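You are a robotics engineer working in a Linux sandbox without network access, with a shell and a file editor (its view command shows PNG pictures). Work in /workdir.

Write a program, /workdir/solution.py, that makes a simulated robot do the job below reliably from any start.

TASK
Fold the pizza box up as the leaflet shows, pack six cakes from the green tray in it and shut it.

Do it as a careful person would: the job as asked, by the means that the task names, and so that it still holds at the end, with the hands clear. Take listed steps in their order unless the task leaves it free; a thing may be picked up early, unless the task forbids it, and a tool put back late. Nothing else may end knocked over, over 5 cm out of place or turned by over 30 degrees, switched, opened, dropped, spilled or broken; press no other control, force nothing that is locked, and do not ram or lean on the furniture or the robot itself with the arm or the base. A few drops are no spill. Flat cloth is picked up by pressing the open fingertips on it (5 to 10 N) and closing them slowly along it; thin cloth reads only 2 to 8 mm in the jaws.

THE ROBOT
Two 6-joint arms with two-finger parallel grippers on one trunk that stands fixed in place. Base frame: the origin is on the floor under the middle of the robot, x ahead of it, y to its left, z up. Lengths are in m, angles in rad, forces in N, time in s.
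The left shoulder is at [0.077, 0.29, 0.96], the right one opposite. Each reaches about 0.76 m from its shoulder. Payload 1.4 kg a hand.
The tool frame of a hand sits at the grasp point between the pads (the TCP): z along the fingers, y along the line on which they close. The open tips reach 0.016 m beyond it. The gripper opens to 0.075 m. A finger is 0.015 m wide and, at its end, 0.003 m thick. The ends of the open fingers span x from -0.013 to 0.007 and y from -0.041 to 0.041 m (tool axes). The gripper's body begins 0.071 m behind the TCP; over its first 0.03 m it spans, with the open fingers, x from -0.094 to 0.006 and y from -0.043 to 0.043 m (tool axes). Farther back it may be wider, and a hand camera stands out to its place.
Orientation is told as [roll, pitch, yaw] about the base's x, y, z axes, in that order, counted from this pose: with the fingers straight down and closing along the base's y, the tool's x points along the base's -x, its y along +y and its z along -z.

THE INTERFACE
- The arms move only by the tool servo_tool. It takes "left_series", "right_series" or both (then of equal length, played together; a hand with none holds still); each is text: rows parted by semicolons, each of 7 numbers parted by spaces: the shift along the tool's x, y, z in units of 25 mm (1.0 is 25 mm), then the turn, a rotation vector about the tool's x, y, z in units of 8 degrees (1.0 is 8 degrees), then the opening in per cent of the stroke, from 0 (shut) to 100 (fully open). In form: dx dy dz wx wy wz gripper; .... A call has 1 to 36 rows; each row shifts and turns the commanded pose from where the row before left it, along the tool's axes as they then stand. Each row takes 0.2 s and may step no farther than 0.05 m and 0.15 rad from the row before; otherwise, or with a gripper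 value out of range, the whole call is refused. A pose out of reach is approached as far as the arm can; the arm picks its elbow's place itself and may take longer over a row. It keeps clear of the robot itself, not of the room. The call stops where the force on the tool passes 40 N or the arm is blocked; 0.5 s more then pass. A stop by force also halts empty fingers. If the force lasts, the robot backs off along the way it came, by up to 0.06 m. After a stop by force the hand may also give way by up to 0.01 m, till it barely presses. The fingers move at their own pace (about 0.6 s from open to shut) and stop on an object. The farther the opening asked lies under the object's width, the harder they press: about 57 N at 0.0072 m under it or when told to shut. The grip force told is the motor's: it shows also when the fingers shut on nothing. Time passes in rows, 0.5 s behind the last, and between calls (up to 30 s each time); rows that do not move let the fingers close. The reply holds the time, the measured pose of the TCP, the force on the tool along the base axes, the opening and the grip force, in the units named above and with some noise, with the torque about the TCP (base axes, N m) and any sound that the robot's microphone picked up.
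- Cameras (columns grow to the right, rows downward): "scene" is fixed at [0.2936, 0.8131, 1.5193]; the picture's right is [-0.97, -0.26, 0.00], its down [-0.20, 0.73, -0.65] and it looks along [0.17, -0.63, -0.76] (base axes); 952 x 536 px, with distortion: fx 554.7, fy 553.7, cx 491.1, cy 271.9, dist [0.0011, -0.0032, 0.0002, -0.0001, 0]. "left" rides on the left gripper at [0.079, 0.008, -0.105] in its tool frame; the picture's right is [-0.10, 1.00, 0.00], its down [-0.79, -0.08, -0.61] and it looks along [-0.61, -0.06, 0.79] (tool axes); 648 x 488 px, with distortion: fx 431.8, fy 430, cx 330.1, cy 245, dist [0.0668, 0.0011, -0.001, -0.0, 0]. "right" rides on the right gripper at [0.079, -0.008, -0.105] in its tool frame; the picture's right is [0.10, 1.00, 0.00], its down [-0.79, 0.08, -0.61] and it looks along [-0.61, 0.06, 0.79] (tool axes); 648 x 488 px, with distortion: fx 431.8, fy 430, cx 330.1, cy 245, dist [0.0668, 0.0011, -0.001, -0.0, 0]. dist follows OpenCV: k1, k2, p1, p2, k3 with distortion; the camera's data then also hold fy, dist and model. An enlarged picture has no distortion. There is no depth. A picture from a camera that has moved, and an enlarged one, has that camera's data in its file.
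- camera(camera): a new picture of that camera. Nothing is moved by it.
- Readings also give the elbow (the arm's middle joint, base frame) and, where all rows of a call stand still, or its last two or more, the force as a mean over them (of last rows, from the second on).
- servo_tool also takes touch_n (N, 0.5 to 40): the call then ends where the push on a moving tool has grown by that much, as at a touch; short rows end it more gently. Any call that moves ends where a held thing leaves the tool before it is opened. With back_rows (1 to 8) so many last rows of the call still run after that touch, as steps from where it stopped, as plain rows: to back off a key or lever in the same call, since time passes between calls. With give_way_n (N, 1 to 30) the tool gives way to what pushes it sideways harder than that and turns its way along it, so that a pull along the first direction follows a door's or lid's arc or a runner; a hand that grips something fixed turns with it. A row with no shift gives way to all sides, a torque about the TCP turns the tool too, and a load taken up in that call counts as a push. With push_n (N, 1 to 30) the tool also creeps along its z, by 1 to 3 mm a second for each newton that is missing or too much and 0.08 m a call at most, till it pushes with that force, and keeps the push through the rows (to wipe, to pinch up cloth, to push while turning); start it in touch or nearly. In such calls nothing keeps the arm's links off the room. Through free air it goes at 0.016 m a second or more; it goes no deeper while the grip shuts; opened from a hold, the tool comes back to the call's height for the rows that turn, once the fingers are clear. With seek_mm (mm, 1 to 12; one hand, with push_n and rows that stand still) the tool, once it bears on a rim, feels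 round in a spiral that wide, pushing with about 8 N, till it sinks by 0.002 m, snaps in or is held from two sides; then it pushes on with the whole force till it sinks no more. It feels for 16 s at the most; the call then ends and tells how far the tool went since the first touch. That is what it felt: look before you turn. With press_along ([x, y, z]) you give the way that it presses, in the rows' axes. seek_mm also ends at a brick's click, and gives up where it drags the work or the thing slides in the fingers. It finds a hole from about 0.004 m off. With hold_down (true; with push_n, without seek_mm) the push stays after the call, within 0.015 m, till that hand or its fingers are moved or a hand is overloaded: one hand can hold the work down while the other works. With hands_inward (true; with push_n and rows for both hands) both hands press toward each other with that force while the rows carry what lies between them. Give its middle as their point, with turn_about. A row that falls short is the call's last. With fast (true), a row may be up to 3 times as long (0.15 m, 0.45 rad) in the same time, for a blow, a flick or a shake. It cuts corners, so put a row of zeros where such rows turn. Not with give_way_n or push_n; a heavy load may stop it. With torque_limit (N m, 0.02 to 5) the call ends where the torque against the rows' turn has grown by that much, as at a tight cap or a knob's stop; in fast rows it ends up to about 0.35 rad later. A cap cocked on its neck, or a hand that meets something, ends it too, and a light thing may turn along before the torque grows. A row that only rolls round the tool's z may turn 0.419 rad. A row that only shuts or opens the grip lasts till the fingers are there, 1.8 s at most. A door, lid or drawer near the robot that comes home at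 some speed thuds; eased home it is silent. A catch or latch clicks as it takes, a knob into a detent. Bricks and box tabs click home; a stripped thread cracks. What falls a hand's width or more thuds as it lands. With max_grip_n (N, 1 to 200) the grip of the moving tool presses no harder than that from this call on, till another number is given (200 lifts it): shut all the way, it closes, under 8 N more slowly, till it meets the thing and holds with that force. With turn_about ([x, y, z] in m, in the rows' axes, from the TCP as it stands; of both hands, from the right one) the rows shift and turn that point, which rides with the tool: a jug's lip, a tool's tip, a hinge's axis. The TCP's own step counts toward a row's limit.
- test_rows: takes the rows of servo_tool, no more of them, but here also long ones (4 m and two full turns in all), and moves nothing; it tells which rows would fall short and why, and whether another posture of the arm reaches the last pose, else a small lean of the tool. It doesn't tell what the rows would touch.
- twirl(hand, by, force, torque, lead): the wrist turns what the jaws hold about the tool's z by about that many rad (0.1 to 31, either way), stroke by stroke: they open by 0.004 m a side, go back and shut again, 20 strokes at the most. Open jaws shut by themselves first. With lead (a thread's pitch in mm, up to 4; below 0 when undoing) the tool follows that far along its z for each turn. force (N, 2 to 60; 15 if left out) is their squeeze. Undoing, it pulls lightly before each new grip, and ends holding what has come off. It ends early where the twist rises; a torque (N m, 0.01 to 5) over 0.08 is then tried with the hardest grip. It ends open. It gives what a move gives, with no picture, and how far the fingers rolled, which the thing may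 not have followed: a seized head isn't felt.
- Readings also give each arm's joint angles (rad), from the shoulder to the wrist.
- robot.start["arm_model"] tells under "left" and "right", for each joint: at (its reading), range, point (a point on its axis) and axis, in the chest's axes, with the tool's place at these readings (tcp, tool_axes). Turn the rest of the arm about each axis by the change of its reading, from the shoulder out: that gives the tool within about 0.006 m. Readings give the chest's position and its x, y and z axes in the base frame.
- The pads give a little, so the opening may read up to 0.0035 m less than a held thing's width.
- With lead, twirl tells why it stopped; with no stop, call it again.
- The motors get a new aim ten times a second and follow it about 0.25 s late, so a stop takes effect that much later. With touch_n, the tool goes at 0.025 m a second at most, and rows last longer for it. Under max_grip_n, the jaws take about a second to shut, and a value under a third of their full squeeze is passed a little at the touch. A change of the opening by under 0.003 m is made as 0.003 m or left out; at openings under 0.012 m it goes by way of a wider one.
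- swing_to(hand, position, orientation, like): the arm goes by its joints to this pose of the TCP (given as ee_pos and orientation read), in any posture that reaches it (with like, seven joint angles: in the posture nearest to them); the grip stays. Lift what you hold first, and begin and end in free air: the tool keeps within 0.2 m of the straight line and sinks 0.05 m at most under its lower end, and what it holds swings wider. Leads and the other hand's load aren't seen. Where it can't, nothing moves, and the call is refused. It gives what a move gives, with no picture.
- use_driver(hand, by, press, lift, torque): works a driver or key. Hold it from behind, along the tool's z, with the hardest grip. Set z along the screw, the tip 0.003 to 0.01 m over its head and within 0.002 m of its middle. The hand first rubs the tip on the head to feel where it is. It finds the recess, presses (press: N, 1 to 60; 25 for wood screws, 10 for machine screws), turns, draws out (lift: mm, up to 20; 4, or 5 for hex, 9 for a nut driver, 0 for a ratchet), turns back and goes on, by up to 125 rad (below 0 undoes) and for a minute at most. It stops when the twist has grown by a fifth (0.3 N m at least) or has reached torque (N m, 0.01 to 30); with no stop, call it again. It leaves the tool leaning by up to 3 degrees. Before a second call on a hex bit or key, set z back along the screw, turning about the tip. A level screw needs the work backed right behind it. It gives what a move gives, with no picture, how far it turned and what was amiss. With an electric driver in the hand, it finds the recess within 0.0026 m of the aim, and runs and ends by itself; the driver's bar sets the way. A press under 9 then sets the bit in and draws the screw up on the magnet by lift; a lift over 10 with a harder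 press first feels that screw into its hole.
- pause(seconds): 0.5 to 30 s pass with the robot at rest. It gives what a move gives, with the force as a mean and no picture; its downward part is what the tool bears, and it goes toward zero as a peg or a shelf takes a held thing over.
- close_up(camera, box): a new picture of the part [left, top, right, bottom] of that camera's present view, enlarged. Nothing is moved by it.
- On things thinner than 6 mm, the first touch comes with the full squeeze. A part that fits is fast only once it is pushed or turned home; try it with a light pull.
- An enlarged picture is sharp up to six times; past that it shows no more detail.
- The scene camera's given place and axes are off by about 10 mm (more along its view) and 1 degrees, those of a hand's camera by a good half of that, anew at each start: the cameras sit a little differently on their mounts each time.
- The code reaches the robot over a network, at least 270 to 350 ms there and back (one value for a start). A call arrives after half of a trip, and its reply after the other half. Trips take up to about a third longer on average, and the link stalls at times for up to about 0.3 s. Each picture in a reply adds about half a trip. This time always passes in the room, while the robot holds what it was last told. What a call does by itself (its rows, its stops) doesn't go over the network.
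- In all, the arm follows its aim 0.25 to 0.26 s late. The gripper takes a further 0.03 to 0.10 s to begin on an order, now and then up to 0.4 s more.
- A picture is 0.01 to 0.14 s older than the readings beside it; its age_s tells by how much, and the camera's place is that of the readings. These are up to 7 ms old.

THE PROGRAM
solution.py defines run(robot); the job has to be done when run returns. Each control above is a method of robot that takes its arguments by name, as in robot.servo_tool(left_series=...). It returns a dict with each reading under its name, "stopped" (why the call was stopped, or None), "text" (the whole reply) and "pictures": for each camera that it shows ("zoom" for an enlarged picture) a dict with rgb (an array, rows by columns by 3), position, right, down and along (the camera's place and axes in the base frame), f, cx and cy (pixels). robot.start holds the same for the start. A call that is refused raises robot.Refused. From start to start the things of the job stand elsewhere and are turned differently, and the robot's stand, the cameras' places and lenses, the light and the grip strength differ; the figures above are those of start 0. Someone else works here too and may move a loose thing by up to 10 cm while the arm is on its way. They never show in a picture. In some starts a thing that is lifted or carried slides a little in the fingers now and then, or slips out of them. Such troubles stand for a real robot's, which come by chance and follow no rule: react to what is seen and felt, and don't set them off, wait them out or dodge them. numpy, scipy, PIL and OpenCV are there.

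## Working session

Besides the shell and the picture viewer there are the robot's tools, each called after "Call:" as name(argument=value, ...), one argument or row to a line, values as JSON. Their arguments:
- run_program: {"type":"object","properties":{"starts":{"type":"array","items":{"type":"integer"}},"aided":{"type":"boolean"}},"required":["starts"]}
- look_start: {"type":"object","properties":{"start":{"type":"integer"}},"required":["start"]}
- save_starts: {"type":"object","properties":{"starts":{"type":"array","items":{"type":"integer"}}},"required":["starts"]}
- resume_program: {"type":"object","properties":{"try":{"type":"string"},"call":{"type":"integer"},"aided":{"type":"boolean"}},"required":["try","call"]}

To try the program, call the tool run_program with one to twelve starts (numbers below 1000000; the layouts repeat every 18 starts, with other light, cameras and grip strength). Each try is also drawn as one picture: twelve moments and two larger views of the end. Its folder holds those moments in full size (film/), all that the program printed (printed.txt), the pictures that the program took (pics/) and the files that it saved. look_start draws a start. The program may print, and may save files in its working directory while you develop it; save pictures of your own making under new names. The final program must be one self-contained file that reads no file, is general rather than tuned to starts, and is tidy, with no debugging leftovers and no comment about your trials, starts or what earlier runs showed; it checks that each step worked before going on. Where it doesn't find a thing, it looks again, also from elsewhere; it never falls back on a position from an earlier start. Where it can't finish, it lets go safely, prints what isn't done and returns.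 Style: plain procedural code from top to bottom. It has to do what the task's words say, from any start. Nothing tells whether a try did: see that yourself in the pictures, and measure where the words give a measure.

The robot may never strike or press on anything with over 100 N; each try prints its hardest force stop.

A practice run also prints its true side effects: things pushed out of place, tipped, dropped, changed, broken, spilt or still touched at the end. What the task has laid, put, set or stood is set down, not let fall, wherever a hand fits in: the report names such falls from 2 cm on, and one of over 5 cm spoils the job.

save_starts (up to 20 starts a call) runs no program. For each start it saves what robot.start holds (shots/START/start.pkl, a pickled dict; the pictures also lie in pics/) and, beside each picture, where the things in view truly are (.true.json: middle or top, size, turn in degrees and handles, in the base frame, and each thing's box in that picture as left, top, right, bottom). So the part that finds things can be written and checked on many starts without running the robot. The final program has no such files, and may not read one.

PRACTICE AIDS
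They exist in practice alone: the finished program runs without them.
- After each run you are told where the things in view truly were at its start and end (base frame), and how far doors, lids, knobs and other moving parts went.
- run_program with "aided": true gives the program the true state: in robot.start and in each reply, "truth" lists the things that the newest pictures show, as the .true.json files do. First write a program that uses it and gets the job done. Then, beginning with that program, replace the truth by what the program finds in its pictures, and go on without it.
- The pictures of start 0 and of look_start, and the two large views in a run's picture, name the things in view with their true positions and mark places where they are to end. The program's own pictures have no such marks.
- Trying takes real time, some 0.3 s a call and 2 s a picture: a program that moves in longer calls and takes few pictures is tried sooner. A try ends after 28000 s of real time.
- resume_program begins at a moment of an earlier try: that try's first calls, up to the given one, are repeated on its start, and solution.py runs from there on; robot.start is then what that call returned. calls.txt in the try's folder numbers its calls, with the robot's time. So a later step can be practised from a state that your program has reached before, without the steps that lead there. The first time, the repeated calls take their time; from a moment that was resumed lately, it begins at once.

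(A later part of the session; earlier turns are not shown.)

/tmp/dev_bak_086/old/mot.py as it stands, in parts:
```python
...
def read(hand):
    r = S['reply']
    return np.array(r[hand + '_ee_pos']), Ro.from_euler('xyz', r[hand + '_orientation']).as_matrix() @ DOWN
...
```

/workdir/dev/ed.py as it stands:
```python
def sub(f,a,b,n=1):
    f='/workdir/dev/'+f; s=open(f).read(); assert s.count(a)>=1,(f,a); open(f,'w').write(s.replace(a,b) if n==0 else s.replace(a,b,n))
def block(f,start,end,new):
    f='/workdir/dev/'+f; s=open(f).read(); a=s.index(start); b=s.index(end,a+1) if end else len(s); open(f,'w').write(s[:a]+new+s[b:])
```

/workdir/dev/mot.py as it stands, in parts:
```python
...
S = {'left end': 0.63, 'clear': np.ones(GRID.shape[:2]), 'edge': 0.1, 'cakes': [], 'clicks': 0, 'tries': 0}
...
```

```bash
cd /workdir && cat dev/main.py && grep -n "tries" dev/two.py dev/act.py dev/see.py dev/see2.py dev/mot.py
```

```text
def back_off():
    """After a mishap, the hands open a little, draw back and rise."""
    for hand in HANDS:
        resync(hand, min(S['reply'][hand + '_grip_width'] + 0.014, OPEN))
    for move in (lambda hand: S['aim', hand], lambda hand: hovering(hand, S['aim', hand], 0.05), lifted):
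        try:
            play({hand: through(hand, [move(hand)], 0.02) + [move(hand)] * 3 for hand in HANDS}, max_grip_n=200)
        except Trouble:
            pass


def attempt(step, *arguments):
    try:
        step(*arguments)
    except Trouble as trouble:
        note('TROUBLE', trouble)  #D
        print(f'A step has failed: {trouble}.')
        back_off()
        return False
    return True


def get_bearings():
    """Sizes up the work place from the first pictures, or else afresh from others."""
    views = [view_of(name, S['reply']['pictures'][name], S['reply']) for name in ('scene', 'left')]
    for y in 0.2, 0.05, 0.35:
        if attempt(size_up, *views):
            return
        for hand in HANDS:
            X[hand] = np.zeros_like(X[hand])
            resync(hand, OPEN)
        park('right')
        view = overview('left', np.array([0.4, y, TABLE]), 10, 0.42)
        park('left')
        views = snap('scene'), view
    size_up(*views)


def bring(*wishes):
    """Moves the box till it stands about as well as it can."""
    for allowance in 0.025, 0.04, 0.06:
        place, cost, present = best_place(*wishes)
        if present < cost + allowance:
            return
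        stage('bring %s %.3f -> %.3f' % (np.round(place * [1000, 1000, 57.3]), present, cost), 0)  #D
        if not attempt(shift, place):
            inspect()


def achieve(failure, done, step, verify):
    """Does a step and looks at the result, till it is done."""
    for tries in range(4):
        S['tries'] = tries
        if done():
            return
        stage(failure, S['tries'])  #D
        attempt(step)
        if not attempt(verify):
            verify()
    if not done():
        raise Trouble(failure)


def fold(name, least, step, *hinges):
    """Folds a panel to at least this angle, or a little less after several tries. The hinges are those to be measured after each."""
    achieve(f'the {name} is not folded', lambda: angle_of(name) >= least * (1 - 0.035 * S['tries']), step, lambda: inspect(*hinges or [name]))


def raise_and_roll():
    if angle_of('front wall') < 22:
        raise_front()
        inspect('front wall')
    roll_front()


def check_front_wall():
    rolls = [(90, 90)] + [(0, 0), (25, 0), (45, 5), (45, 35), (50, 65)] * (S['clicks'] < 2)
    inspect('front wall', 'near back ear', 'far back ear', guesses=[{'wall top': top, 'inner wall': inner} for top, inner in rolls])


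def count_cakes():
    if len(S['cakes']) != 6:
        inspect()
        S['cakes'] = []
        note_cakes(overview('right', on_box(0, 0), 0, 0.36))
        find_cakes()


def find_things():
    get_bearings()
    find_cakes()
    S['tray'] = np.array(S['cakes'])


def crowding():
    """How far the tray reaches over to the left; the box is stood and turned to make way for it."""
    return max(S['tray'][:, 1].max() + 0.06, 0)


def fold_up_sides():
    bring((0.39, 0.22, 17), (-0.119, -0.06))
    for where in SIDES:
        fold(where + ' side', 5, lambda: break_side(where))
    for where in SIDES:
        fold(where + ' side', 86, lambda: fold_side(where), where + ' side', where + ' front ear', where + ' back ear')


def fold_in_front_ears():
    bring((0.405, 0.23 + crowding(), 170 * crowding() - 13))
    for where in SIDES:
        fold(where + ' front ear', 74, lambda: fold_ear(where, 'front'), where + ' side', where + ' front ear')


def fold_up_front_wall():
    fold('front wall', 5, break_front)
    fold('front wall', 30, raise_front)
    bring((0.39, 0.155, 230 * crowding() - 6))
    achieve('the front wall is not rolled over', lambda: angle_of('front wall') > 72 and S['clicks'] >= 2, raise_and_roll, check_front_wall)


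def fold_in_back_ears():
    bring((0.39, 0.155, -6))
    for where in SIDES:
        fold(where + ' back ear', 68, lambda: fold_ear(where, 'back'))


def fold_up_lid():
    achieve('the lid is not raised', lambda: angle_of('back wall') > 15 and angle_of('lid') > 30, raise_lid, lambda: inspect(*LID))


def fold_in_lid_flaps():
    for where in SIDES:
        fold(where + ' wing', 60, lambda: fold_wing(where), *LID, where + ' wing')
    fold('lid flap', 45, fold_lid_flap, *LID, 'lid flap')


def pack_cakes():
    bring((0.42, 0.115, 6))
    for left in range(5, -1, -1):
        achieve(f'{left + 1} of the cakes are not packed', lambda: len(free_slots()) <= left, pack_cake, count_cakes)


def shut_box():
    inspect(*LID)
    achieve('the lid is not shut', lambda: angle_of('back wall') > 75 and angle_of('back wall') + angle_of('lid') > 170, shut_lid, lambda: inspect(*LID))


STEPS = [('find the box and the cakes', find_things),
         ('fold up the sides', fold_up_sides),
         ('fold in the front ears', fold_in_front_ears),
         ('fold up the front wall and roll it over', fold_up_front_wall),
         ('fold in the back ears', fold_in_back_ears),
         ('fold up the back wall and the lid', fold_up_lid),
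         ('fold in the wings and the lid flap', fold_in_lid_flaps),
         ('pack six cakes', pack_cakes),
         ('shut the lid', shut_box)]


def run(robot):
    robot = Counted(robot)  #D
    begin(robot)
    for k, (_, step) in enumerate(STEPS):
        try:
            step()
        except Exception as trouble:
            note('TROUBLE final', traceback.format_exc())  #D
            back_off()
            print(f'Stopped: {trouble}. Not done:', '; '.join(task for task, _ in STEPS[k:]))
            break
    else:
        print('The box is folded, packed and shut.')
    for hand in HANDS[::-1]:
        attempt(park, hand)
    dump(); print(FLAGS[:8], len(FLAGS))  #D
dev/two.py:782:    if S['tries'] < 2 and not any(np.linalg.norm(seen - cake) < 0.01 for seen in found):
dev/two.py:880:    flat = 42 if S['tries'] == 0 else 24
dev/act.py:26:    return max(options, key=lambda option: option[0] + 0.003 * S['tries'] * np.random.randn())
dev/mot.py:4:S = {'left end': 0.63, 'clear': np.ones(GRID.shape[:2]), 'edge': 0.1, 'cakes': [], 'clicks': 0, 'tries': 0}
```

```bash
cd /workdir && cat dev/final.py && wc -l dev/*.py && ls runs | tail -20
```

```text
"""builds the clean solution.py"""
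import re,ast,symtable,builtins
HEAD='''"""Folds the pizza box as the leaflet shows, packs six cakes in it and shuts it.

The program keeps a model of the blank (its place and the angle of each crease) and fits it to the hand cameras' pictures. The same
pictures calibrate the soft arms. Each step is planned on that model, done with one hand while the other holds the card, then looked
at, and repeated if it has not worked. "Near" and "far" tell the box's sides as seen from the robot.
"""
'''
PARTS=[('kin','The arms'),('card','The blank'),('see','Finding the box and the arms\' errors in pictures'),('see2','Finding the cakes, the leaflet and the table\'s edge'),
       ('mot','Moving the soft arms'),('act','Travelling and looking'),('two','Folding, packing and shutting'),('main','The job')]
out=HEAD
for name,title in PARTS:
    text=''.join(l for l in open(f'/workdir/dev/{name}.py') if not l.rstrip().endswith('#D')).strip('\n')+'\n'
    if name=='kin':
        a=text.index('HANDS =');  out+=text[:a].rstrip('\n')+'\n'; text=text[a:]
    out+='\n\n# ---- %s ----\n\n'%title+text
out=re.sub(r'\n{4,}','\n\n\n',out)
open('/workdir/solution.py','w').write(out)
top=symtable.symtable(out,'s','exec'); defined={s.get_name() for s in top.get_symbols() if s.is_assigned() or s.is_imported() or s.is_namespace()}
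used=set(); 
def walk(t):
    for s in t.get_symbols():
        if s.is_referenced() and (s.is_global() or t is top): used.add(s.get_name())
        if t is not top and t.get_type()=='function' and s.is_local() and not s.is_referenced() and s.get_name()!='_' and not any(s.get_name() in [x.get_name() for x in c.get_symbols()] for c in t.get_children()): print('unused local',t.get_name(),s.get_name())
    for c in t.get_children(): walk(c)
walk(top)
print('undefined',sorted(used-defined-set(dir(builtins)))); print('unused',sorted(defined-used)); print(out.count('\n'),'lines, longest',max(map(len,out.split('\n'))))
print('S keys',sorted(set(re.findall(r"S\['([a-z ]+)'",out))))
   217 dev/act.py
    97 dev/card.py
   115 dev/dbg.py
     5 dev/e16.py
     6 dev/e17.py
    14 dev/e18.py
     7 dev/e19.py
     6 dev/e20.py
    27 dev/e21.py
     5 dev/e22.py
    11 dev/e23.py
     8 dev/e24.py
     6 dev/e25.py
     6 dev/e26.py
     7 dev/e27.py
     7 dev/e28.py
    15 dev/e29.py
     8 dev/e30.py
    23 dev/e31.py
    10 dev/e32.py
     8 dev/e33.py
     6 dev/e34.py
    16 dev/e35.py
    23 dev/e36.py
     4 dev/ed.py
    37 dev/ev.py
    13 dev/evs.py
    29 dev/final.py
    18 dev/flapgeo.py
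    15 dev/full.py
    17 dev/geo.py
    65 dev/kin.py
    13 dev/lay.py
     6 dev/lg.py
   176 dev/main.py
    22 dev/mkset.py
    50 dev/mock.py
   191 dev/mot.py
    33 dev/old_pinch.py
    25 dev/old_wall.py
    31 dev/ov.py
    12 dev/plan.py
    21 dev/res.py
     6 dev/rl.py
    33 dev/scan.py
   302 dev/see.py
    77 dev/see2.py
    14 dev/sheet.py
    32 dev/t_cake.py
     7 dev/t_shut.py
   913 dev/two.py
   538 dev/two_v1.py
    19 dev/util.py
  3372 total
088_start7
088_start9
089_start108
089_start109
089_start110
089_start112
089_start113
089_start116
089_start117
089_start119
089_start120
089_start122
089_start123
089_start125
090_start109
090_start116
090_start119
090_start120
090_start122
090_start123
```

```bash
cd /workdir && sed -n 735,913p dev/two.py
```

```text
            room = min(off_card(balls[2:], frames), 0.008) + 0.5 * min(apart(balls, cakes), 0.006) + min(*(leeway(hand, p) for p in (poses[0], hovering(hand, poses[1], 0.03))), 0.02)
            found[lean] = max(found.get(lean, (-9,)), (0.2 * min(reach, 0.15) + 8 * room - 0.0004 * lean - 0.00005 * abs(turn), turn))
    return found


def free_slots():
    slots = [on_box(u, v, 0.003) for v in (0.034, -0.025) for u in (0.056, 0, -0.056)]
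    return [slot for slot in slots if nearest_cake(slot, 0.013) is None]


def pack_cake():
    """Carries the cake that suits best to the next free place in the box. One that lies astray in the box comes first."""
    def others(cake):
        return [rest for rest in S['cakes'] if rest is not cake]

    slots, options = free_slots(), []
    placed_well = [nearest_cake(on_box(u, v), 0.013) for u in (0.056, 0, -0.056) for v in (0.034, -0.025)]
    loose = [cake for cake in S['cakes'] if all(cake is not good for good in placed_well)]
    for cake in [cake for cake in loose if np.linalg.norm(cake - on_box(0, 0)) < 0.11] or loose:
        slot = next((slot for slot in slots if all(np.linalg.norm(rest - slot) > 0.047 for rest in others(cake))), slots[0])
        for hand in HANDS:
            here, there = cake_grips(hand, cake, others(cake)), cake_grips(hand, slot, others(cake))
            options += [(here[lean][0] + there[lean][0] + 0.08 * (hand == 'right') + 0.05 * cake[1], hand, cake, slot, lean, here[lean][1], there[lean][1])
                        for lean in here if lean in there]
    _, hand, cake, slot, lean, first, second = best(options)
    note('cake', round(_, 3), hand, np.round(cake[:2] * 1000), lean, first, second)  #D
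    cake = take_cake(hand, cake, first, lean)
    try:
        set_cake(hand, slot, second, lean)
    except Trouble:
        if not has_cake(hand):
            raise
        note('TROUBLE cake put back')  #D
        set_cake(hand, cake, first, lean)


def take_cake(hand, cake, turn, lean):
    """Looks at the cake from above and again from just over it, grips it and returns its place.
    The squeeze is light, to leave no dent; once the fingers hold, a lower limit keeps them from shutting any farther."""
    travel(hand, hovering(hand, holding_cake(hand, cake, turn, lean, 0.066, 0.03), 0.07), wait=1)
    note_cakes(snap(hand))
    if (cake := nearest_cake(cake, 0.02)) is None:
        raise Trouble('the cake is not where it was')
    settle(hand, holding_cake(hand, cake, turn, lean, 0.066, 0.035))
    found = cakes_in(snap(hand))
    if MOCK: found = [cake]  #D
    note('  close', [np.round((seen - cake)[:2] * 1000) for seen in found if np.linalg.norm(seen - cake) < 0.04])  #D
    if S['tries'] < 2 and not any(np.linalg.norm(seen - cake) < 0.01 for seen in found):
        raise Trouble('the cake has been moved')
    go(hand, holding_cake(hand, cake, turn, lean, 0.066), step=0.012, wait=1)
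    go(hand, holding_cake(hand, cake, turn, lean), wait=3, max_grip_n=3)
    go(hand, holding_cake(hand, cake, turn, lean), wait=3, max_grip_n=1)
    show('cake N%.1f' % S['reply'][hand + '_grip_force'], [hand])  #D
    if MOCK: S['reply'][hand + '_grip_width'] = 0.04; S['mock cakes'] = [c for c in S['cakes'] if c is not cake] + free_slots()[:1]  #D
    if not has_cake(hand):
        raise Trouble('no cake is in the fingers')
    S['cakes'] = [rest for rest in S['cakes'] if rest is not cake]
    return cake


def set_cake(hand, slot, turn, lean):
    """Lifts the held cake over the walls, sets it down on this place and looks how it stands."""
    over, down, free = (holding_cake(hand, slot, turn, lean, *knot) for knot in ((0, 0.075), (0, 0), (0.054, 0.04)))
    go(hand, pose([*S['aim', hand][0][:2], over[0][2]], *S['aim', hand][1:3]), carrying=True)
    make_room(hand, over)
    go(hand, over, carrying=True)
    if MOCK: S['reply'][hand + '_grip_width'] = 0.04  #D
    if not has_cake(hand):
        raise Trouble('the cake has slipped out')
    settle(hand, holding_cake(hand, slot, turn, lean, rise=0.034), step=0.015, carrying=True)
    go(hand, down, pose(*down[:3], -UP), step=0.008, wait=1, carrying=True)
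    show('set N%.1f' % S['reply'][hand + '_grip_force'], [hand])  #D
    go(hand, pose(*down[:2], 0.054), wait=2)
    go(hand, free, hovering(hand, free, 0.07), step=0.02, wait=1, max_grip_n=200)
    note_cakes(snap(hand))


def straddle(plane, s, z, lean, push=0.0, gap=OPEN):
    """The open hand lies behind the lid with its lower fingertip at this place. As it stands up, it rolls, to keep its wrist in reach."""
    tip, R, *rest = finger(plane, s, z, push, 0.1 * push, gap, lean)
    lower, T = plane[0] + plane[1] * s + UP * z, rot(R[:, 2], np.interp(lean, [32, 60], [35, 0]))
    return lower + T @ (tip - lower), T @ R, *rest


def tucking(plane, rise, flap, push=0.0, down=0.0, radius=0.027):
    """One fingertip lies near the end of the lid, which rises by this angle; the other one holds the flap at its angle to the lid."""
    lid, flap = np.exp(1j * np.radians([rise, rise - flap]))
    upper, lower = lid * (0.13 + 0.0015j), lid * 0.1533 + flap * (radius + 0.0015j)
    return finger(plane, lower.real - 0.163, lower.imag + 0.0525, push, down, abs(lower - upper), -np.angle(lower - upper, True))


def shutting_planes():
    """The planes across the back wall and the front wall in which the left and the right hand work best."""
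    backs, fronts = [], []
    for place, sign, sideways in itertools.product((-0.03, 0, 0.03), (-1, 1), range(-30, 31, 6)):
        back, front = (on_box(place, 0.0815), *section('back wall', place, sign, sideways)[1:]), section('front wall', place, sign, sideways)
        poses = [straddle(back, *knot) for knot in ((0.15, 0.02, 68), (0.04, 0.035, 73), (0.002, 0.044, 70, 8), (0.002, 0.044, 46, 9))]
        backs.append((min(margin('left', *poses), 0.2) - 0.002 * abs(sideways) - abs(place), back))
        poses = [tucking(front, *knot) for knot in ((42, 70, 0, 0, 0.06), (25, 35), (11, 115, 2), (0, 20))] + [finger(front, 0.002, 0.03, 7, 0, 0, 38)]
        fronts.append((min(margin('right', *poses), 0.2) - 0.003 * abs(sideways) - 3 * abs(place), front))
    return best(backs)[1], best(fronts)[1]


def push_up(back, front):
    """The left hand pushes the lid up with its upper finger till the lower one reaches the back wall, and that wall upright.
    Where the lid's crease has carried the finger up, it comes again, lower. It then leans the lid down, so that the wings slip in
    before the back ears. The right hand backs the box meanwhile."""
    def backing(s, z, push=0.0):
        return finger(front, s, z, push, 0.2 * push, 0, 38)

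    def advance(*knots):
        for ends in zip(knots, knots[1:]):
            steps = along_knots(ends, 8)
            play({'left': [straddle(back, *step) for step in steps], 'right': [backing(0.002, 0.03, max(step[3] - 1, 0)) for step in steps]})
            if not MOCK: peek('right'); info('up %s' % np.round(fingertip('left', back) * 1000), 'right', front)  #D
            if fingertip('right', front)[0] > 0.022:
                raise Trouble('the box slides away')
        return fingertip('left', back)[1] < 0.051

    wall, lid = np.radians([angle_of('back wall'), angle_of('back wall') + angle_of('lid')])
    start = max(0.145, 0.051 * np.cos(wall) + 0.1533 * np.cos(lid) + 0.02)
    travel('right', backing(0.03, 0.1))
    settle('right', backing(0.012, 0.03))
    travel('left', straddle(back, start + 0.015, 0.05, 60, 0, 0.06))
    settle('left', straddle(back, start, 0.018, 68, 0, 0.06))
    go('right', backing(0.002, 0.03), step=0.006)
    steep = 0.017, 0.042, 75, 4.5, OPEN
    if not advance((start, 0.018, 68, 0, 0.06), (0.11, 0.018, 68, 0.5, 0.06), (0.072, 0.028, 70, 2, OPEN), (0.04, 0.036, 73, 3, OPEN), steep):
        advance(steep, (0.055, 0.04, 70, 0, OPEN), (0.06, 0.022, 70, 0, OPEN), (0.035, 0.025, 73, 2, OPEN), steep := (0.017, 0.036, 75, 4.5, OPEN))
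    if not advance(steep, (0.002, 0.044, 70, 8, OPEN), (0.002, 0.044, 46, 8, OPEN)):
        raise Trouble('the finger has slid up off the back wall')
    S['robot'].pause(seconds=10)
    play({'left': through('left', [straddle(back, 0.002, 0.044, 45, 0.5)]), 'right': through('right', [backing(0.002, 0.03)])})
    go('right', backing(0.05, 0.04), backing(0.07, 0.13), step=0.015)


def tuck_flap(back, front):
    """The right hand takes the lid down with one finger, pinches the flap in with the other and carries it down behind the front wall,
    while the left one backs the box. Then it presses the lid home."""
    def move(*knots):
        steps = along_knots(knots, 7 * len(knots) - 6) + [knots[-1]] * 3
        play({'right': [tucking(front, *step) for step in steps], 'left': [straddle(back, 0.002, 0.044, 45, 0.5 + 0.8 * step[2]) for step in steps]})
        if not MOCK: peek('right'); info('tuck %s d%s g%.0f/%.0f N%.1f %s' % (knots[-1][:2], np.round(np.array([front[1], UP]) @ (measured('right')[0] - S['aim', 'right'][0]) * 1000), S['reply']['right_grip_width'] * 1000, S['aim', 'right'][2] * 1000, S['reply']['right_grip_force'], np.round(fingertip('left', back) * 1000)), 'right', front)  #D

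    front = front[0] - front[1] * np.clip(fingertip('left', back)[0] - 0.002, -0.01, 0.01), *front[1:]
    flat = 42 if S['tries'] == 0 else 24
    over, onto, bent, down = (42, 70, 0, 0, 0.06), (25, flat, 0, 0.3, 0.029), (24, 118, 2.5, 1, 0.027), (11, 114, 2, 2, 0.027)
    go('right', hovering('right', tucking(front, *over), 0.03))
    settle('right', tucking(front, *over))
    move(over, (27, 52, 0, 0.3, 0.056), (25, flat - 5, 0, 0.3, 0.048), onto)
    move(onto, (25, 65, 1, 0.5, 0.027), (25, 85, 3, 1, 0.027))
    move((25, 85, 3, 1, 0.027), bent)
    if MOCK: S['reply']['right_grip_force'] = 1  #D
    if front[1] @ (measured('right')[0] - S['aim', 'right'][0]) < -0.002 and S['reply']['right_grip_force'] < 0.3:
        raise Trouble('the lid flap is not in the fingers')
    move(bent, down)
    if fingertip('right', front)[1] > 0.057:
        raise Trouble('the lid flap has landed on the front wall')
    move(down, (12, 92, 0, 1, 0.019), (12, 30, 0, 1, 0.03))
    S['trim', 'right'] = np.zeros(3)
    go('left', straddle(back, 0.012, 0.044, 50), straddle(back, 0.09, 0.06, 55))
    home = finger(front, -0.036, 0.054, 0, 2, 0.07, 10, -1)
    go('right', finger(front, -0.036, 0.074, 0, 1.5, 0.07, 10, -1), home, step=0.006, wait=1)
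    for _ in range(3):
        peep('home', 'right')  #D
        if (high := fingertip('right', front, -1)[1] - 0.054) < 0.003:
            break
        S['trim', 'right'] = S['trim', 'right'] - UP * min(high, 0.008)
        go('right', home, wait=2)
    S['robot'].pause(seconds=10)
    go('right', pose(*home[:3]), raised('right', home, 0.13), step=0.015)


def shut_lid():
    planes = shutting_planes()
    push_up(*planes)
    tuck_flap(*planes)
    for name in 'back wall', 'lid', 'lid flap':
        believe(name, 90)
```

```bash
cd /workdir && sed -n 1,217p dev/act.py
```

```text
GAZE = unit([-0.36, 0.0, 0.93])
EYE = np.array([0.079, 0.0, -0.121])
OPEN = 0.075
SHOTS = {'left': [(0, -0.09, 0, 0, 15), (0.06, -0.06, -85, 0, 25), (-0.06, 0.04, -85, 0, -15), (0, 0.11, 0, 30, 0), (0, 0.06, 0, -30, 0),
                  (0.06, 0.2, 85, 0, 25), (-0.06, 0.1, 85, 0, -15), (0, 0.26, 0, 0, 0)],
         'right': [(0, -0.12, 0, 0, 15), (-0.06, -0.09, -70, 0, 10), (-0.06, -0.04, 70, 0, 10), (0, -0.04, 0, 25, 10), (0, -0.06, 0, -25, 10),
                   (-0.04, -0.12, 0, 0, -15), (0, 0.04, 0, 0, 25)]}
PARK = {'left': np.array([0.24, 0.5, 0.98]), 'right': np.array([0.26, -0.42, 0.94])}


def facing(x):
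    """Axes of an upright tool whose x points this way."""
    return np.array([unit(x), cross(-UP, unit(x)), -UP]).T


def outward(hand, point):
    return unit((point - SHOULDER[hand]) * [1, 1, 0])


def best(options):
    """The option with the highest merit, which comes first in each. On a further try a near rival may win."""
    if not (options := list(options)):
        raise Trouble('no arm reaches there')
    return max(options, key=lambda option: option[0] + 0.003 * S['tries'] * np.random.randn())


def margin(hand, *poses):
    return min(readings(hand, aim)[1] for aim in poses)


def eased(hand, aim, pivot=None, limit=60):
    """The pose, leaned toward the shoulder about its tip or a pivot as far as the arm needs to reach it."""
    pivot = aim[0] if pivot is None else pivot
    turns = (rot(cross(outward(hand, aim[0]), UP), lean) for lean in range(0, limit + 1, 2))
    poses = ((pivot + T @ (aim[0] - pivot), T @ aim[1], *aim[2:]) for T in turns)
    return next((p for p in poses if margin(hand, p) > 0.05), aim)


def viewing(hand, point, R, distance=0.3):
    return eased(hand, pose(point - R @ (EYE + GAZE * distance), R, OPEN), point)


def other(hand):
    return HANDS[hand == 'left']


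def raised(hand, aim, height):
    return eased(hand, pose([*aim[0][:2], max(aim[0][2], TABLE + height)], aim[1], aim[2]))


def parked(hand):
    return pose(PARK[hand], facing(-outward(hand, PARK[hand])), S['aim', hand][2])


def route(hand, aim):
    """A way through free air to this pose, and the room that it leaves beyond what is needed."""
    start, rest, frames = pose(*S['aim', hand][:3]), taken(other(hand), S['aim', other(hand)]), panel_frames()

    def room(p):
        balls, told = spheres(hand, p), claimed(hand, p)
        return np.array([apart(told, rest) - 0.04, off_card(balls, frames) - 0.025, min(off_room(balls), off_room(told)) - 0.015,
                         (balls[:, 2] - balls[:, 3]).min() - TABLE - 0.05, margin(hand, p) * 0.1])

    excused = np.minimum(np.minimum(room(start), room(aim)) - 0.003, 0)
    best = -np.inf, None
    for stops in [[]] + [[raised(hand, p, height) for p in (start, aim)] for height in (0.15, 0.22, 0.3)] + [
            [raised(hand, start, height), parked(hand), raised(hand, aim, height)] for height in (0.1, 0.3)]:
        q = [joints(hand, *p[:2])[0] for p in [start, *stops, aim]]
        way = [pose(*chain(hand, a + (b - a) * k)[:2], aim[2]) for a, b in zip(q, q[1:])
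               for k in np.linspace(0, 1, 2 + int(np.linalg.norm((b - a) * [1.3, 1.3, 1, 1, 1, 1]) / 0.13))[1:]]
        best = max(best, (min((room(p) - excused).min() for p in way), way), key=lambda option: option[0])
        if best[0] >= 0:
            break
    return best[::-1]


def park(hand):
    S['trim', hand] = np.zeros(3)
    go(hand, *route(hand, parked(hand))[0], step=0.045, turn=0.145)


def make_room(hand, aim, needed=False):
    """Parks the other arm if it is idle and in the way of this pose."""
    idle = S['aim', other(hand)]
    if not idle[3].any() and (needed or apart(claimed(hand, aim), claimed(other(hand), idle)) < 0.033):
        park(other(hand))


def travel(hand, aim, *then, **options):
    """Goes to a pose through free air, and on through further poses in straight lines."""
    make_room(hand, aim, route(hand, aim)[1] < 0)
    S['trim', hand] = np.zeros(3)
    go(hand, *route(hand, aim)[0], *then, step=0.045, turn=0.145, **options)


def picture(name):
    reply = {**S['reply'], **S['robot'].camera(camera=name)}
    logpic(name, reply)  #D
    if name in HANDS:
        take_stock(name, reply)
    return reply


def snap(name):
    reply = picture(name)
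    return view_of(name, reply['pictures'][name], reply)


def overview(hand, point, back, distance):
    """A picture of this point from above, taken from farther off where the card is in the way, or an arm that holds it."""
    def merit(aim):
        return min(apart(taken(hand, aim), taken(other(hand), rest)), 0.05) * rest[3].any() + min(off_card(spheres(hand, aim)), 0.03) + min(margin(hand, aim), 0)

    out, rest = outward(hand, point), S['aim', other(hand)]
    travel(hand, max((viewing(hand, point + [0, aside, 0], rot(out, -300 * aside) @ rot(cross(out, UP), back) @ facing(-out), distance + more)
                      for aside in (0, 0.03, 0.06, 0.09, 0.12) for more in (0, 0.025, 0.05, 0.075)), key=merit), wait=1)
    return snap(hand)


def survey(hand, pairs, ends):
    """Calibrates an arm from pictures of the flat blank."""
    replies = []
    for u, v, roll, sideways, back in SHOTS[hand]:
        point = on_box(u, v)
        out = outward(hand, point)
        aims = (viewing(hand, point, rot(out, sideways * k) @ rot(cross(out, UP), 5 + (back - 5) * k) @ rot(UP, roll) @ facing(-out)) for k in (1, 0.6, 0.2))
        if aim := next((aim for aim in aims if leeway(hand, aim) > 0.02 and margin(hand, aim) > 0.03), None):
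            travel(hand, aim, wait=1)
            replies.append(picture(hand))
    views = calibrate(hand, replies, pairs, ends)
    for hand in HANDS:
        S['calibrated', hand], S['aim', hand] = X[hand], pose(*measured(hand), OPEN)
    return views


def size_up(scene, view):
    """Finds the blank, the leaflet and the table's edge, and calibrates both arms."""
    if not find_box(scene, view):
        raise Trouble('the flat box was not found')
    note('found', np.array(S['fits']))  #D
    S['left end'] = max(0.63, X['box'][1] + 0.47)
    find_leaflet(scene)
    pairs, ends = [], []
    if not (views := survey('left', pairs, ends)) or not survey('right', pairs, ends):
        raise Trouble('the pictures of the flat box disagree')
    park('right')
    park('left')
    if MOCK: return mock_bearings()  #D
    find_edge(views)
    scene = snap('scene')
    refine([scene], {'wobble': WOBBLE * 8}, (20, 12, 6, 3))
    if support(scene) > 0.7:
        find_leaflet(scene)
    X['wobble'] = np.zeros(6)
    bearings_info()  #D


def inspect(*hinges, hands=HANDS[::-1], guesses=({},)):
    """Looks at the box from above, finds it anew and measures these hinges."""
    for back, distance in (15, 0.36), (0, 0.44), (30, 0.4):
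        middle = placed(RIM, RIM_PANEL)[np.isin(RIM_PANEL, [0, *map(NAMES.index, hinges)])].mean(0)
        views = [overview(hand, middle - 0.02 * outward(hand, middle), back, distance) for hand in hands]
        if MOCK: return  #D
        found = locate(views, hinges, guesses)
        found = compare(hinges, found)  #D
        X.update({hand: S['calibrated', hand] for hand in hands})
        if found:
            return
    raise Trouble('the box was lost from sight')


def look(*hands, hinges=()):
    """A last look from just over the work, which may also measure hinges anew."""
    if MOCK: return  #D
    views = [snap(hand) for hand in hands]
    X.update({hand: S['calibrated', hand] for hand in hands})
    fit(views, [], np.array([0.003, 0.003, 0.02]), (10, 6, 3))
    for name in hinges:
        X.update(max(likely_angles(views, name, dict(X)), key=lambda option: option[0])[1])
    if look_info(views): return  #D
    if support(*views) < 0.42:
        raise Trouble('the box is not where it was')


def nearest_cake(point, within):
    cakes = [cake for cake in S['cakes'] if np.linalg.norm((cake - point)[:2]) < within]
    return min(cakes, key=lambda cake: np.linalg.norm(cake - point), default=None)


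def note_cakes(view):
    """Brings the list of cakes up to date. A far view only confirms a known cake, and a slanting one does not see behind the box's walls."""
    if MOCK: return mock_cakes(view)  #D
    eye, found = lens(view)[0], cakes_in(view)
    cakes_info(view, found)  #D
    for i, fresh in enumerate(found):
        if np.linalg.norm(fresh - eye) > 0.34 and (known := nearest_cake(fresh, 0.025)) is not None:
            found[i] = known
    for cake in S['cakes']:
        shown = sample(view['open'], project(view, cake + CUBE[None] * [0.02, 0.02, 0] + UP * 0.028)).all()
        steep = unit(eye - cake)[2] > (0.9 if np.linalg.norm(cake - on_box(0, 0)) < 0.12 else 0.55)
        if not (shown and steep) and all(np.linalg.norm(cake - fresh) > 0.04 for fresh in found):
            found.append(cake)
    S['cakes'] = found


def find_cakes():
    """Looks over the table to the right of the box, and farther round, till six cakes are known."""
    for shift in (0, 0), (0, 0), (-0.09, 0), (0.07, -0.08), (0.07, 0.1), (-0.05, -0.14), (-0.05, 0.18):
        loose = [cake for cake in S['cakes'] if np.linalg.norm(cake - on_box(0, 0)) > 0.13]
        middle = np.mean(loose, 0) if loose else np.array([0.42, max(X['box'][1] - 0.36, -0.25), TABLE])
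        point = np.clip(middle + [*shift, 0], [0.3, -0.35, 0], [0.6, 0.2, 1])
        note_cakes(overview('right', point, 10, 0.4))
        if len(S['cakes']) == 6:
            return
    raise Trouble('six cakes were not found')
```

```bash
cd /workdir && cat > /tmp/e40.py <<'EOF'
exec(open('/workdir/dev/ed.py').read())
sub('main.py',"for tries in range(4):","for tries in range(6):")
sub('main.py',"least * (1 - 0.035 * S['tries'])","least * (1 - 0.035 * min(S['tries'], 3))")
sub('two.py',"flat = 42 if S['tries'] == 0 else 24","flat = (42, 24, 33)[S['tries'] % 3]")
EOF
python3 /tmp/e40.py && python3 dev/final.py && python3 -m py_compile solution.py && grep -n -i -E "MOCK|debug|note\(|peek\(|peep\(|info\(|stage\(|show\(|open\(|truth|trial|start [0-9]" solution.py | head -20; sed -n 1,120p dev/mot.py
```

```text
unused local genexpr .0
unused local genexpr .0
unused local visible_rim seen
unused local genexpr .0
unused local genexpr .0
unused local misfit frames
unused local genexpr .0
unused local genexpr k
unused local genexpr .0
unused local genexpr .0
unused local genexpr .0
unused local genexpr .0
unused local genexpr .0
unused local genexpr .0
unused local genexpr .0
unused local genexpr .0
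unused local without hinges
unused local genexpr .0
unused local locate i
unused local locate name
unused local table_map local
unused local find_box view
unused local genexpr .0
unused local through step
unused local through turn
unused local genexpr .0
unused local genexpr .0
unused local spheres gap
unused local off_card but
unused local genexpr .0
unused local genexpr .0
unused local genexpr .0
unused local genexpr .0
unused local route height
unused local genexpr .0
unused local genexpr .0
unused local genexpr .0
unused local genexpr .0
unused local inspect back
unused local inspect distance
unused local inspect middle
unused local nearest_cake within
unused local genexpr .0
unused local genexpr .0
unused local team_up frames
unused local genexpr .0
unused local genexpr .0
unused local genexpr .0
unused local drag path
unused local drag way
unused local path hand
unused local path aim
unused local path pull
unused local spots v
unused local genexpr .0
unused local genexpr .0
unused local genexpr .0
unused local awkwardness sign
unused local awkwardness way
unused local lambda plane
unused local break_side sign
unused local genexpr .0
unused local genexpr .0
unused local fold_side sign
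unused local along_knots k
unused local genexpr .0
unused local genexpr .0
unused local genexpr .0
unused local genexpr .0
unused local bend_tab point
unused local bend_tab R
unused local options merit
unused local options how
unused local options busy
unused local genexpr .0
unused local genexpr .0
unused local tipping point
unused local tipping out
unused local genexpr .0
unused local genexpr .0
unused local seat_tabs busy
unused local seat_tabs worth
unused local lid_pull plane
unused local genexpr .0
unused local approach hand
unused local approach plane
unused local cake_grips bottom
unused local genexpr .0
unused local pack_cake placed_well
unused local pack_cake there
unused local others cake
unused local genexpr .0
unused local genexpr .0
unused local genexpr .0
unused local genexpr .0
unused local back_off move
unused local genexpr .0
undefined []
unused ['_', 'end', 'run']
1993 lines, longest 182
S keys ['aim', 'cakes', 'calibrated', 'clear', 'clicks', 'edge', 'left end', 'reply', 'robot', 'sent', 'slack', 'tray', 'tries', 'trim', 'unsure']


# The robot's last reply, what each hand was last told, and what is known of the work place.
S = {'left end': 0.63, 'clear': np.ones(GRID.shape[:2]), 'edge': 0.1, 'cakes': [], 'clicks': 0, 'tries': 0}
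FRICTION = np.array([0.0035, 0.015, 0.011, 0.012, 0.009, 0.008])
FLEX = np.array([0.0005, 0.0005, 0.00025])
JOINT_RANGE = [-9, -9, 0.3, -1.525, -1.525, -2.045], [9, 2.05, 3.045, 1.525, 1.525, 2.045]


class Trouble(Exception):
    pass


def pose(tip, R, grip=0.0, push=(0, 0, 0), twist=(0, 0, 0)):
    """What a hand is to do: fingertip place, axes, opening (m), and the force and torque it is to exert."""
    return np.array(tip, float), R, grip, np.array([*push, *twist], float)


def measured(hand):
    return true_pose(hand, *read_pose(S['reply'], hand))


def has_cake(hand):
    return 0.03 < S['reply'][hand + '_grip_width'] < 0.047


def resync(hand, grip):
    S['aim', hand] = pose(*measured(hand), grip)
    S['sent', hand] = read_pose(S['reply'], hand)
    S['slack', hand], S['trim', hand], S['unsure', hand] = np.zeros(6), np.zeros(3), 1.0


def take_stock(hand, reply):
    """Rows are steps from the commanded pose, which a stop changes; an arm at rest in free air shows where that pose now is."""
    sent, read = (joints(hand, *p)[0] for p in (S['sent', hand], read_pose(reply, hand)))
    S['sent', hand] = chain(hand, sent + S['unsure', hand] * (read + S['slack', hand] - sent))[:2]
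    S['unsure', hand] = max(0.2, S['unsure', hand] / 2)


def begin(robot):
    S['robot'], S['reply'] = robot, robot.start
    for hand in HANDS:
        resync(hand, min(0.075, robot.start[hand + '_grip_width']))


def readings(hand, aim):
    """The joint readings at which the hand truly is at this pose, and their margin to a limit."""
    q, margin = joints(hand, aim[0] - X[hand][6:9], aim[1])
    q = q - joint_errors(hand, q)
    return q, min(margin + 0.1, joints(hand, *chain(hand, q)[:2])[1])


def strained(hand, aim, slack=0.0):
    """The pose to ask of the soft arm so that it comes to `aim` and pushes as wanted there."""
    q = readings(hand, (aim[0] + FLEX * aim[3][:3], aim[1]))[0]
    tip, _, points, axes = chain(hand, q)
    torque = np.cross(axes, tip - points) @ aim[3][:3] + axes @ aim[3][3:]
    return pose(*chain(hand, q + torque / STIFFNESS + slack)[:2], aim[2])


def command(hand, aim):
    moved = readings(hand, aim)[0] - readings(hand, S['aim', hand])[0]
    S['slack', hand] = np.clip(S['slack', hand] + 3 * moved, -FRICTION, FRICTION)
    tip, R, *_ = strained(hand, (aim[0] + S['trim', hand], *aim[1:]), S['slack', hand])
    return chain(hand, np.clip(joints(hand, tip, R)[0], *JOINT_RANGE))[:2]


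def between(a, b, step, turn):
    w = Rotation.from_matrix(a[1].T @ b[1]).as_rotvec()
    n = int(np.ceil(max(1e-6, np.linalg.norm(b[0] - a[0]) / step, np.linalg.norm(w) / turn, np.linalg.norm(b[3][:3] - a[3][:3]) / 3)))
    return [(a[0] + (b[0] - a[0]) * k, a[1] @ Rotation.from_rotvec(w * k).as_matrix(), a[2] + (b[2] - a[2]) * k, a[3] + (b[3] - a[3]) * k)
            for k in np.arange(1, n + 1) / n]


def through(hand, poses, step=0.03, turn=0.1):
    poses = [S['aim', hand], *poses]
    return [p for a, b in zip(poses, poses[1:]) for p in between(a, b, step, turn)]


def row(hand, aim):
    (a, A), (b, B) = S['sent', hand], command(hand, aim)
    shift = A.T @ (b - B @ TIP - a + A @ TIP)
    turn = Rotation.from_matrix(A.T @ B).as_rotvec()
    part = min(1.0, 0.049 / max(np.linalg.norm(shift), 1e-9), 0.148 / max(np.linalg.norm(turn), 1e-9))
    B = A @ Rotation.from_rotvec(turn * part).as_matrix()
    S['sent', hand], S['aim', hand] = (a - A @ TIP + A @ shift * part + B @ TIP, B), aim
    return ' '.join('%.5f' % x for x in [*shift * part / 0.025, *np.degrees(turn * part) / 8, np.clip(aim[2] / 0.00075, 0, 100)])


def send(paths, **options):
    """Plays the first 36 of these poses in one call and returns how many were begun before it ended."""
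    n = min(36, max(map(len, paths.values())))
    rows = {hand: [(row(hand, aim), S['sent', hand], aim) for aim in (path + path[-1:] * n)[:n]] for hand, path in paths.items()}
    reply = S['reply'] = S['robot'].servo_tool(**{hand + '_series': ';'.join(text for text, *_ in rows[hand]) for hand in rows}, **options)
    S['clicks'] += reply['text'].count('click')
    log()  #D
    if end := re.search(r'(?:stopped in|as far as the arm can:) row (\d+)', reply['text']):
        n = int(np.clip(int(end[1]), 1, n))
    for hand in HANDS:
        if hand in rows:
            _, S['sent', hand], S['aim', hand] = rows[hand][n - 1]
        if reply['stopped'] or hand + ' hand out of reach' in reply['text']:
            resync(hand, S['aim', hand][2])
    return n


def play(paths, carrying=False, **options):
    """Runs the hands along their lists of poses, while a hand that has none keeps up its push.
    The move goes on after a row that fell short, and once after a jolt or after a press so hard that the arm took itself for blocked."""
    paths = {hand: paths.get(hand, [S['aim', hand]]) for hand in HANDS if hand in paths or S['aim', hand][3].any()}
    n, done, again = max(map(len, paths.values())), 0, True
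    paths = {hand: path + path[-1:] * (n - len(path)) for hand, path in paths.items()}
    while done < n:
        check({hand: path[done:] for hand, path in paths.items()})  #D
        done += send({hand: path[done:] for hand, path in paths.items()}, **options)
        stop = S['reply']['stopped'] or ''
        hand = HANDS['(left hand' not in stop]
        if stop and 'left the tool' not in stop:
            pressing = hand in paths and paths[hand][-1][3][2] < -5
            if not again or not (pressing or 'passed its limit' in stop):
```

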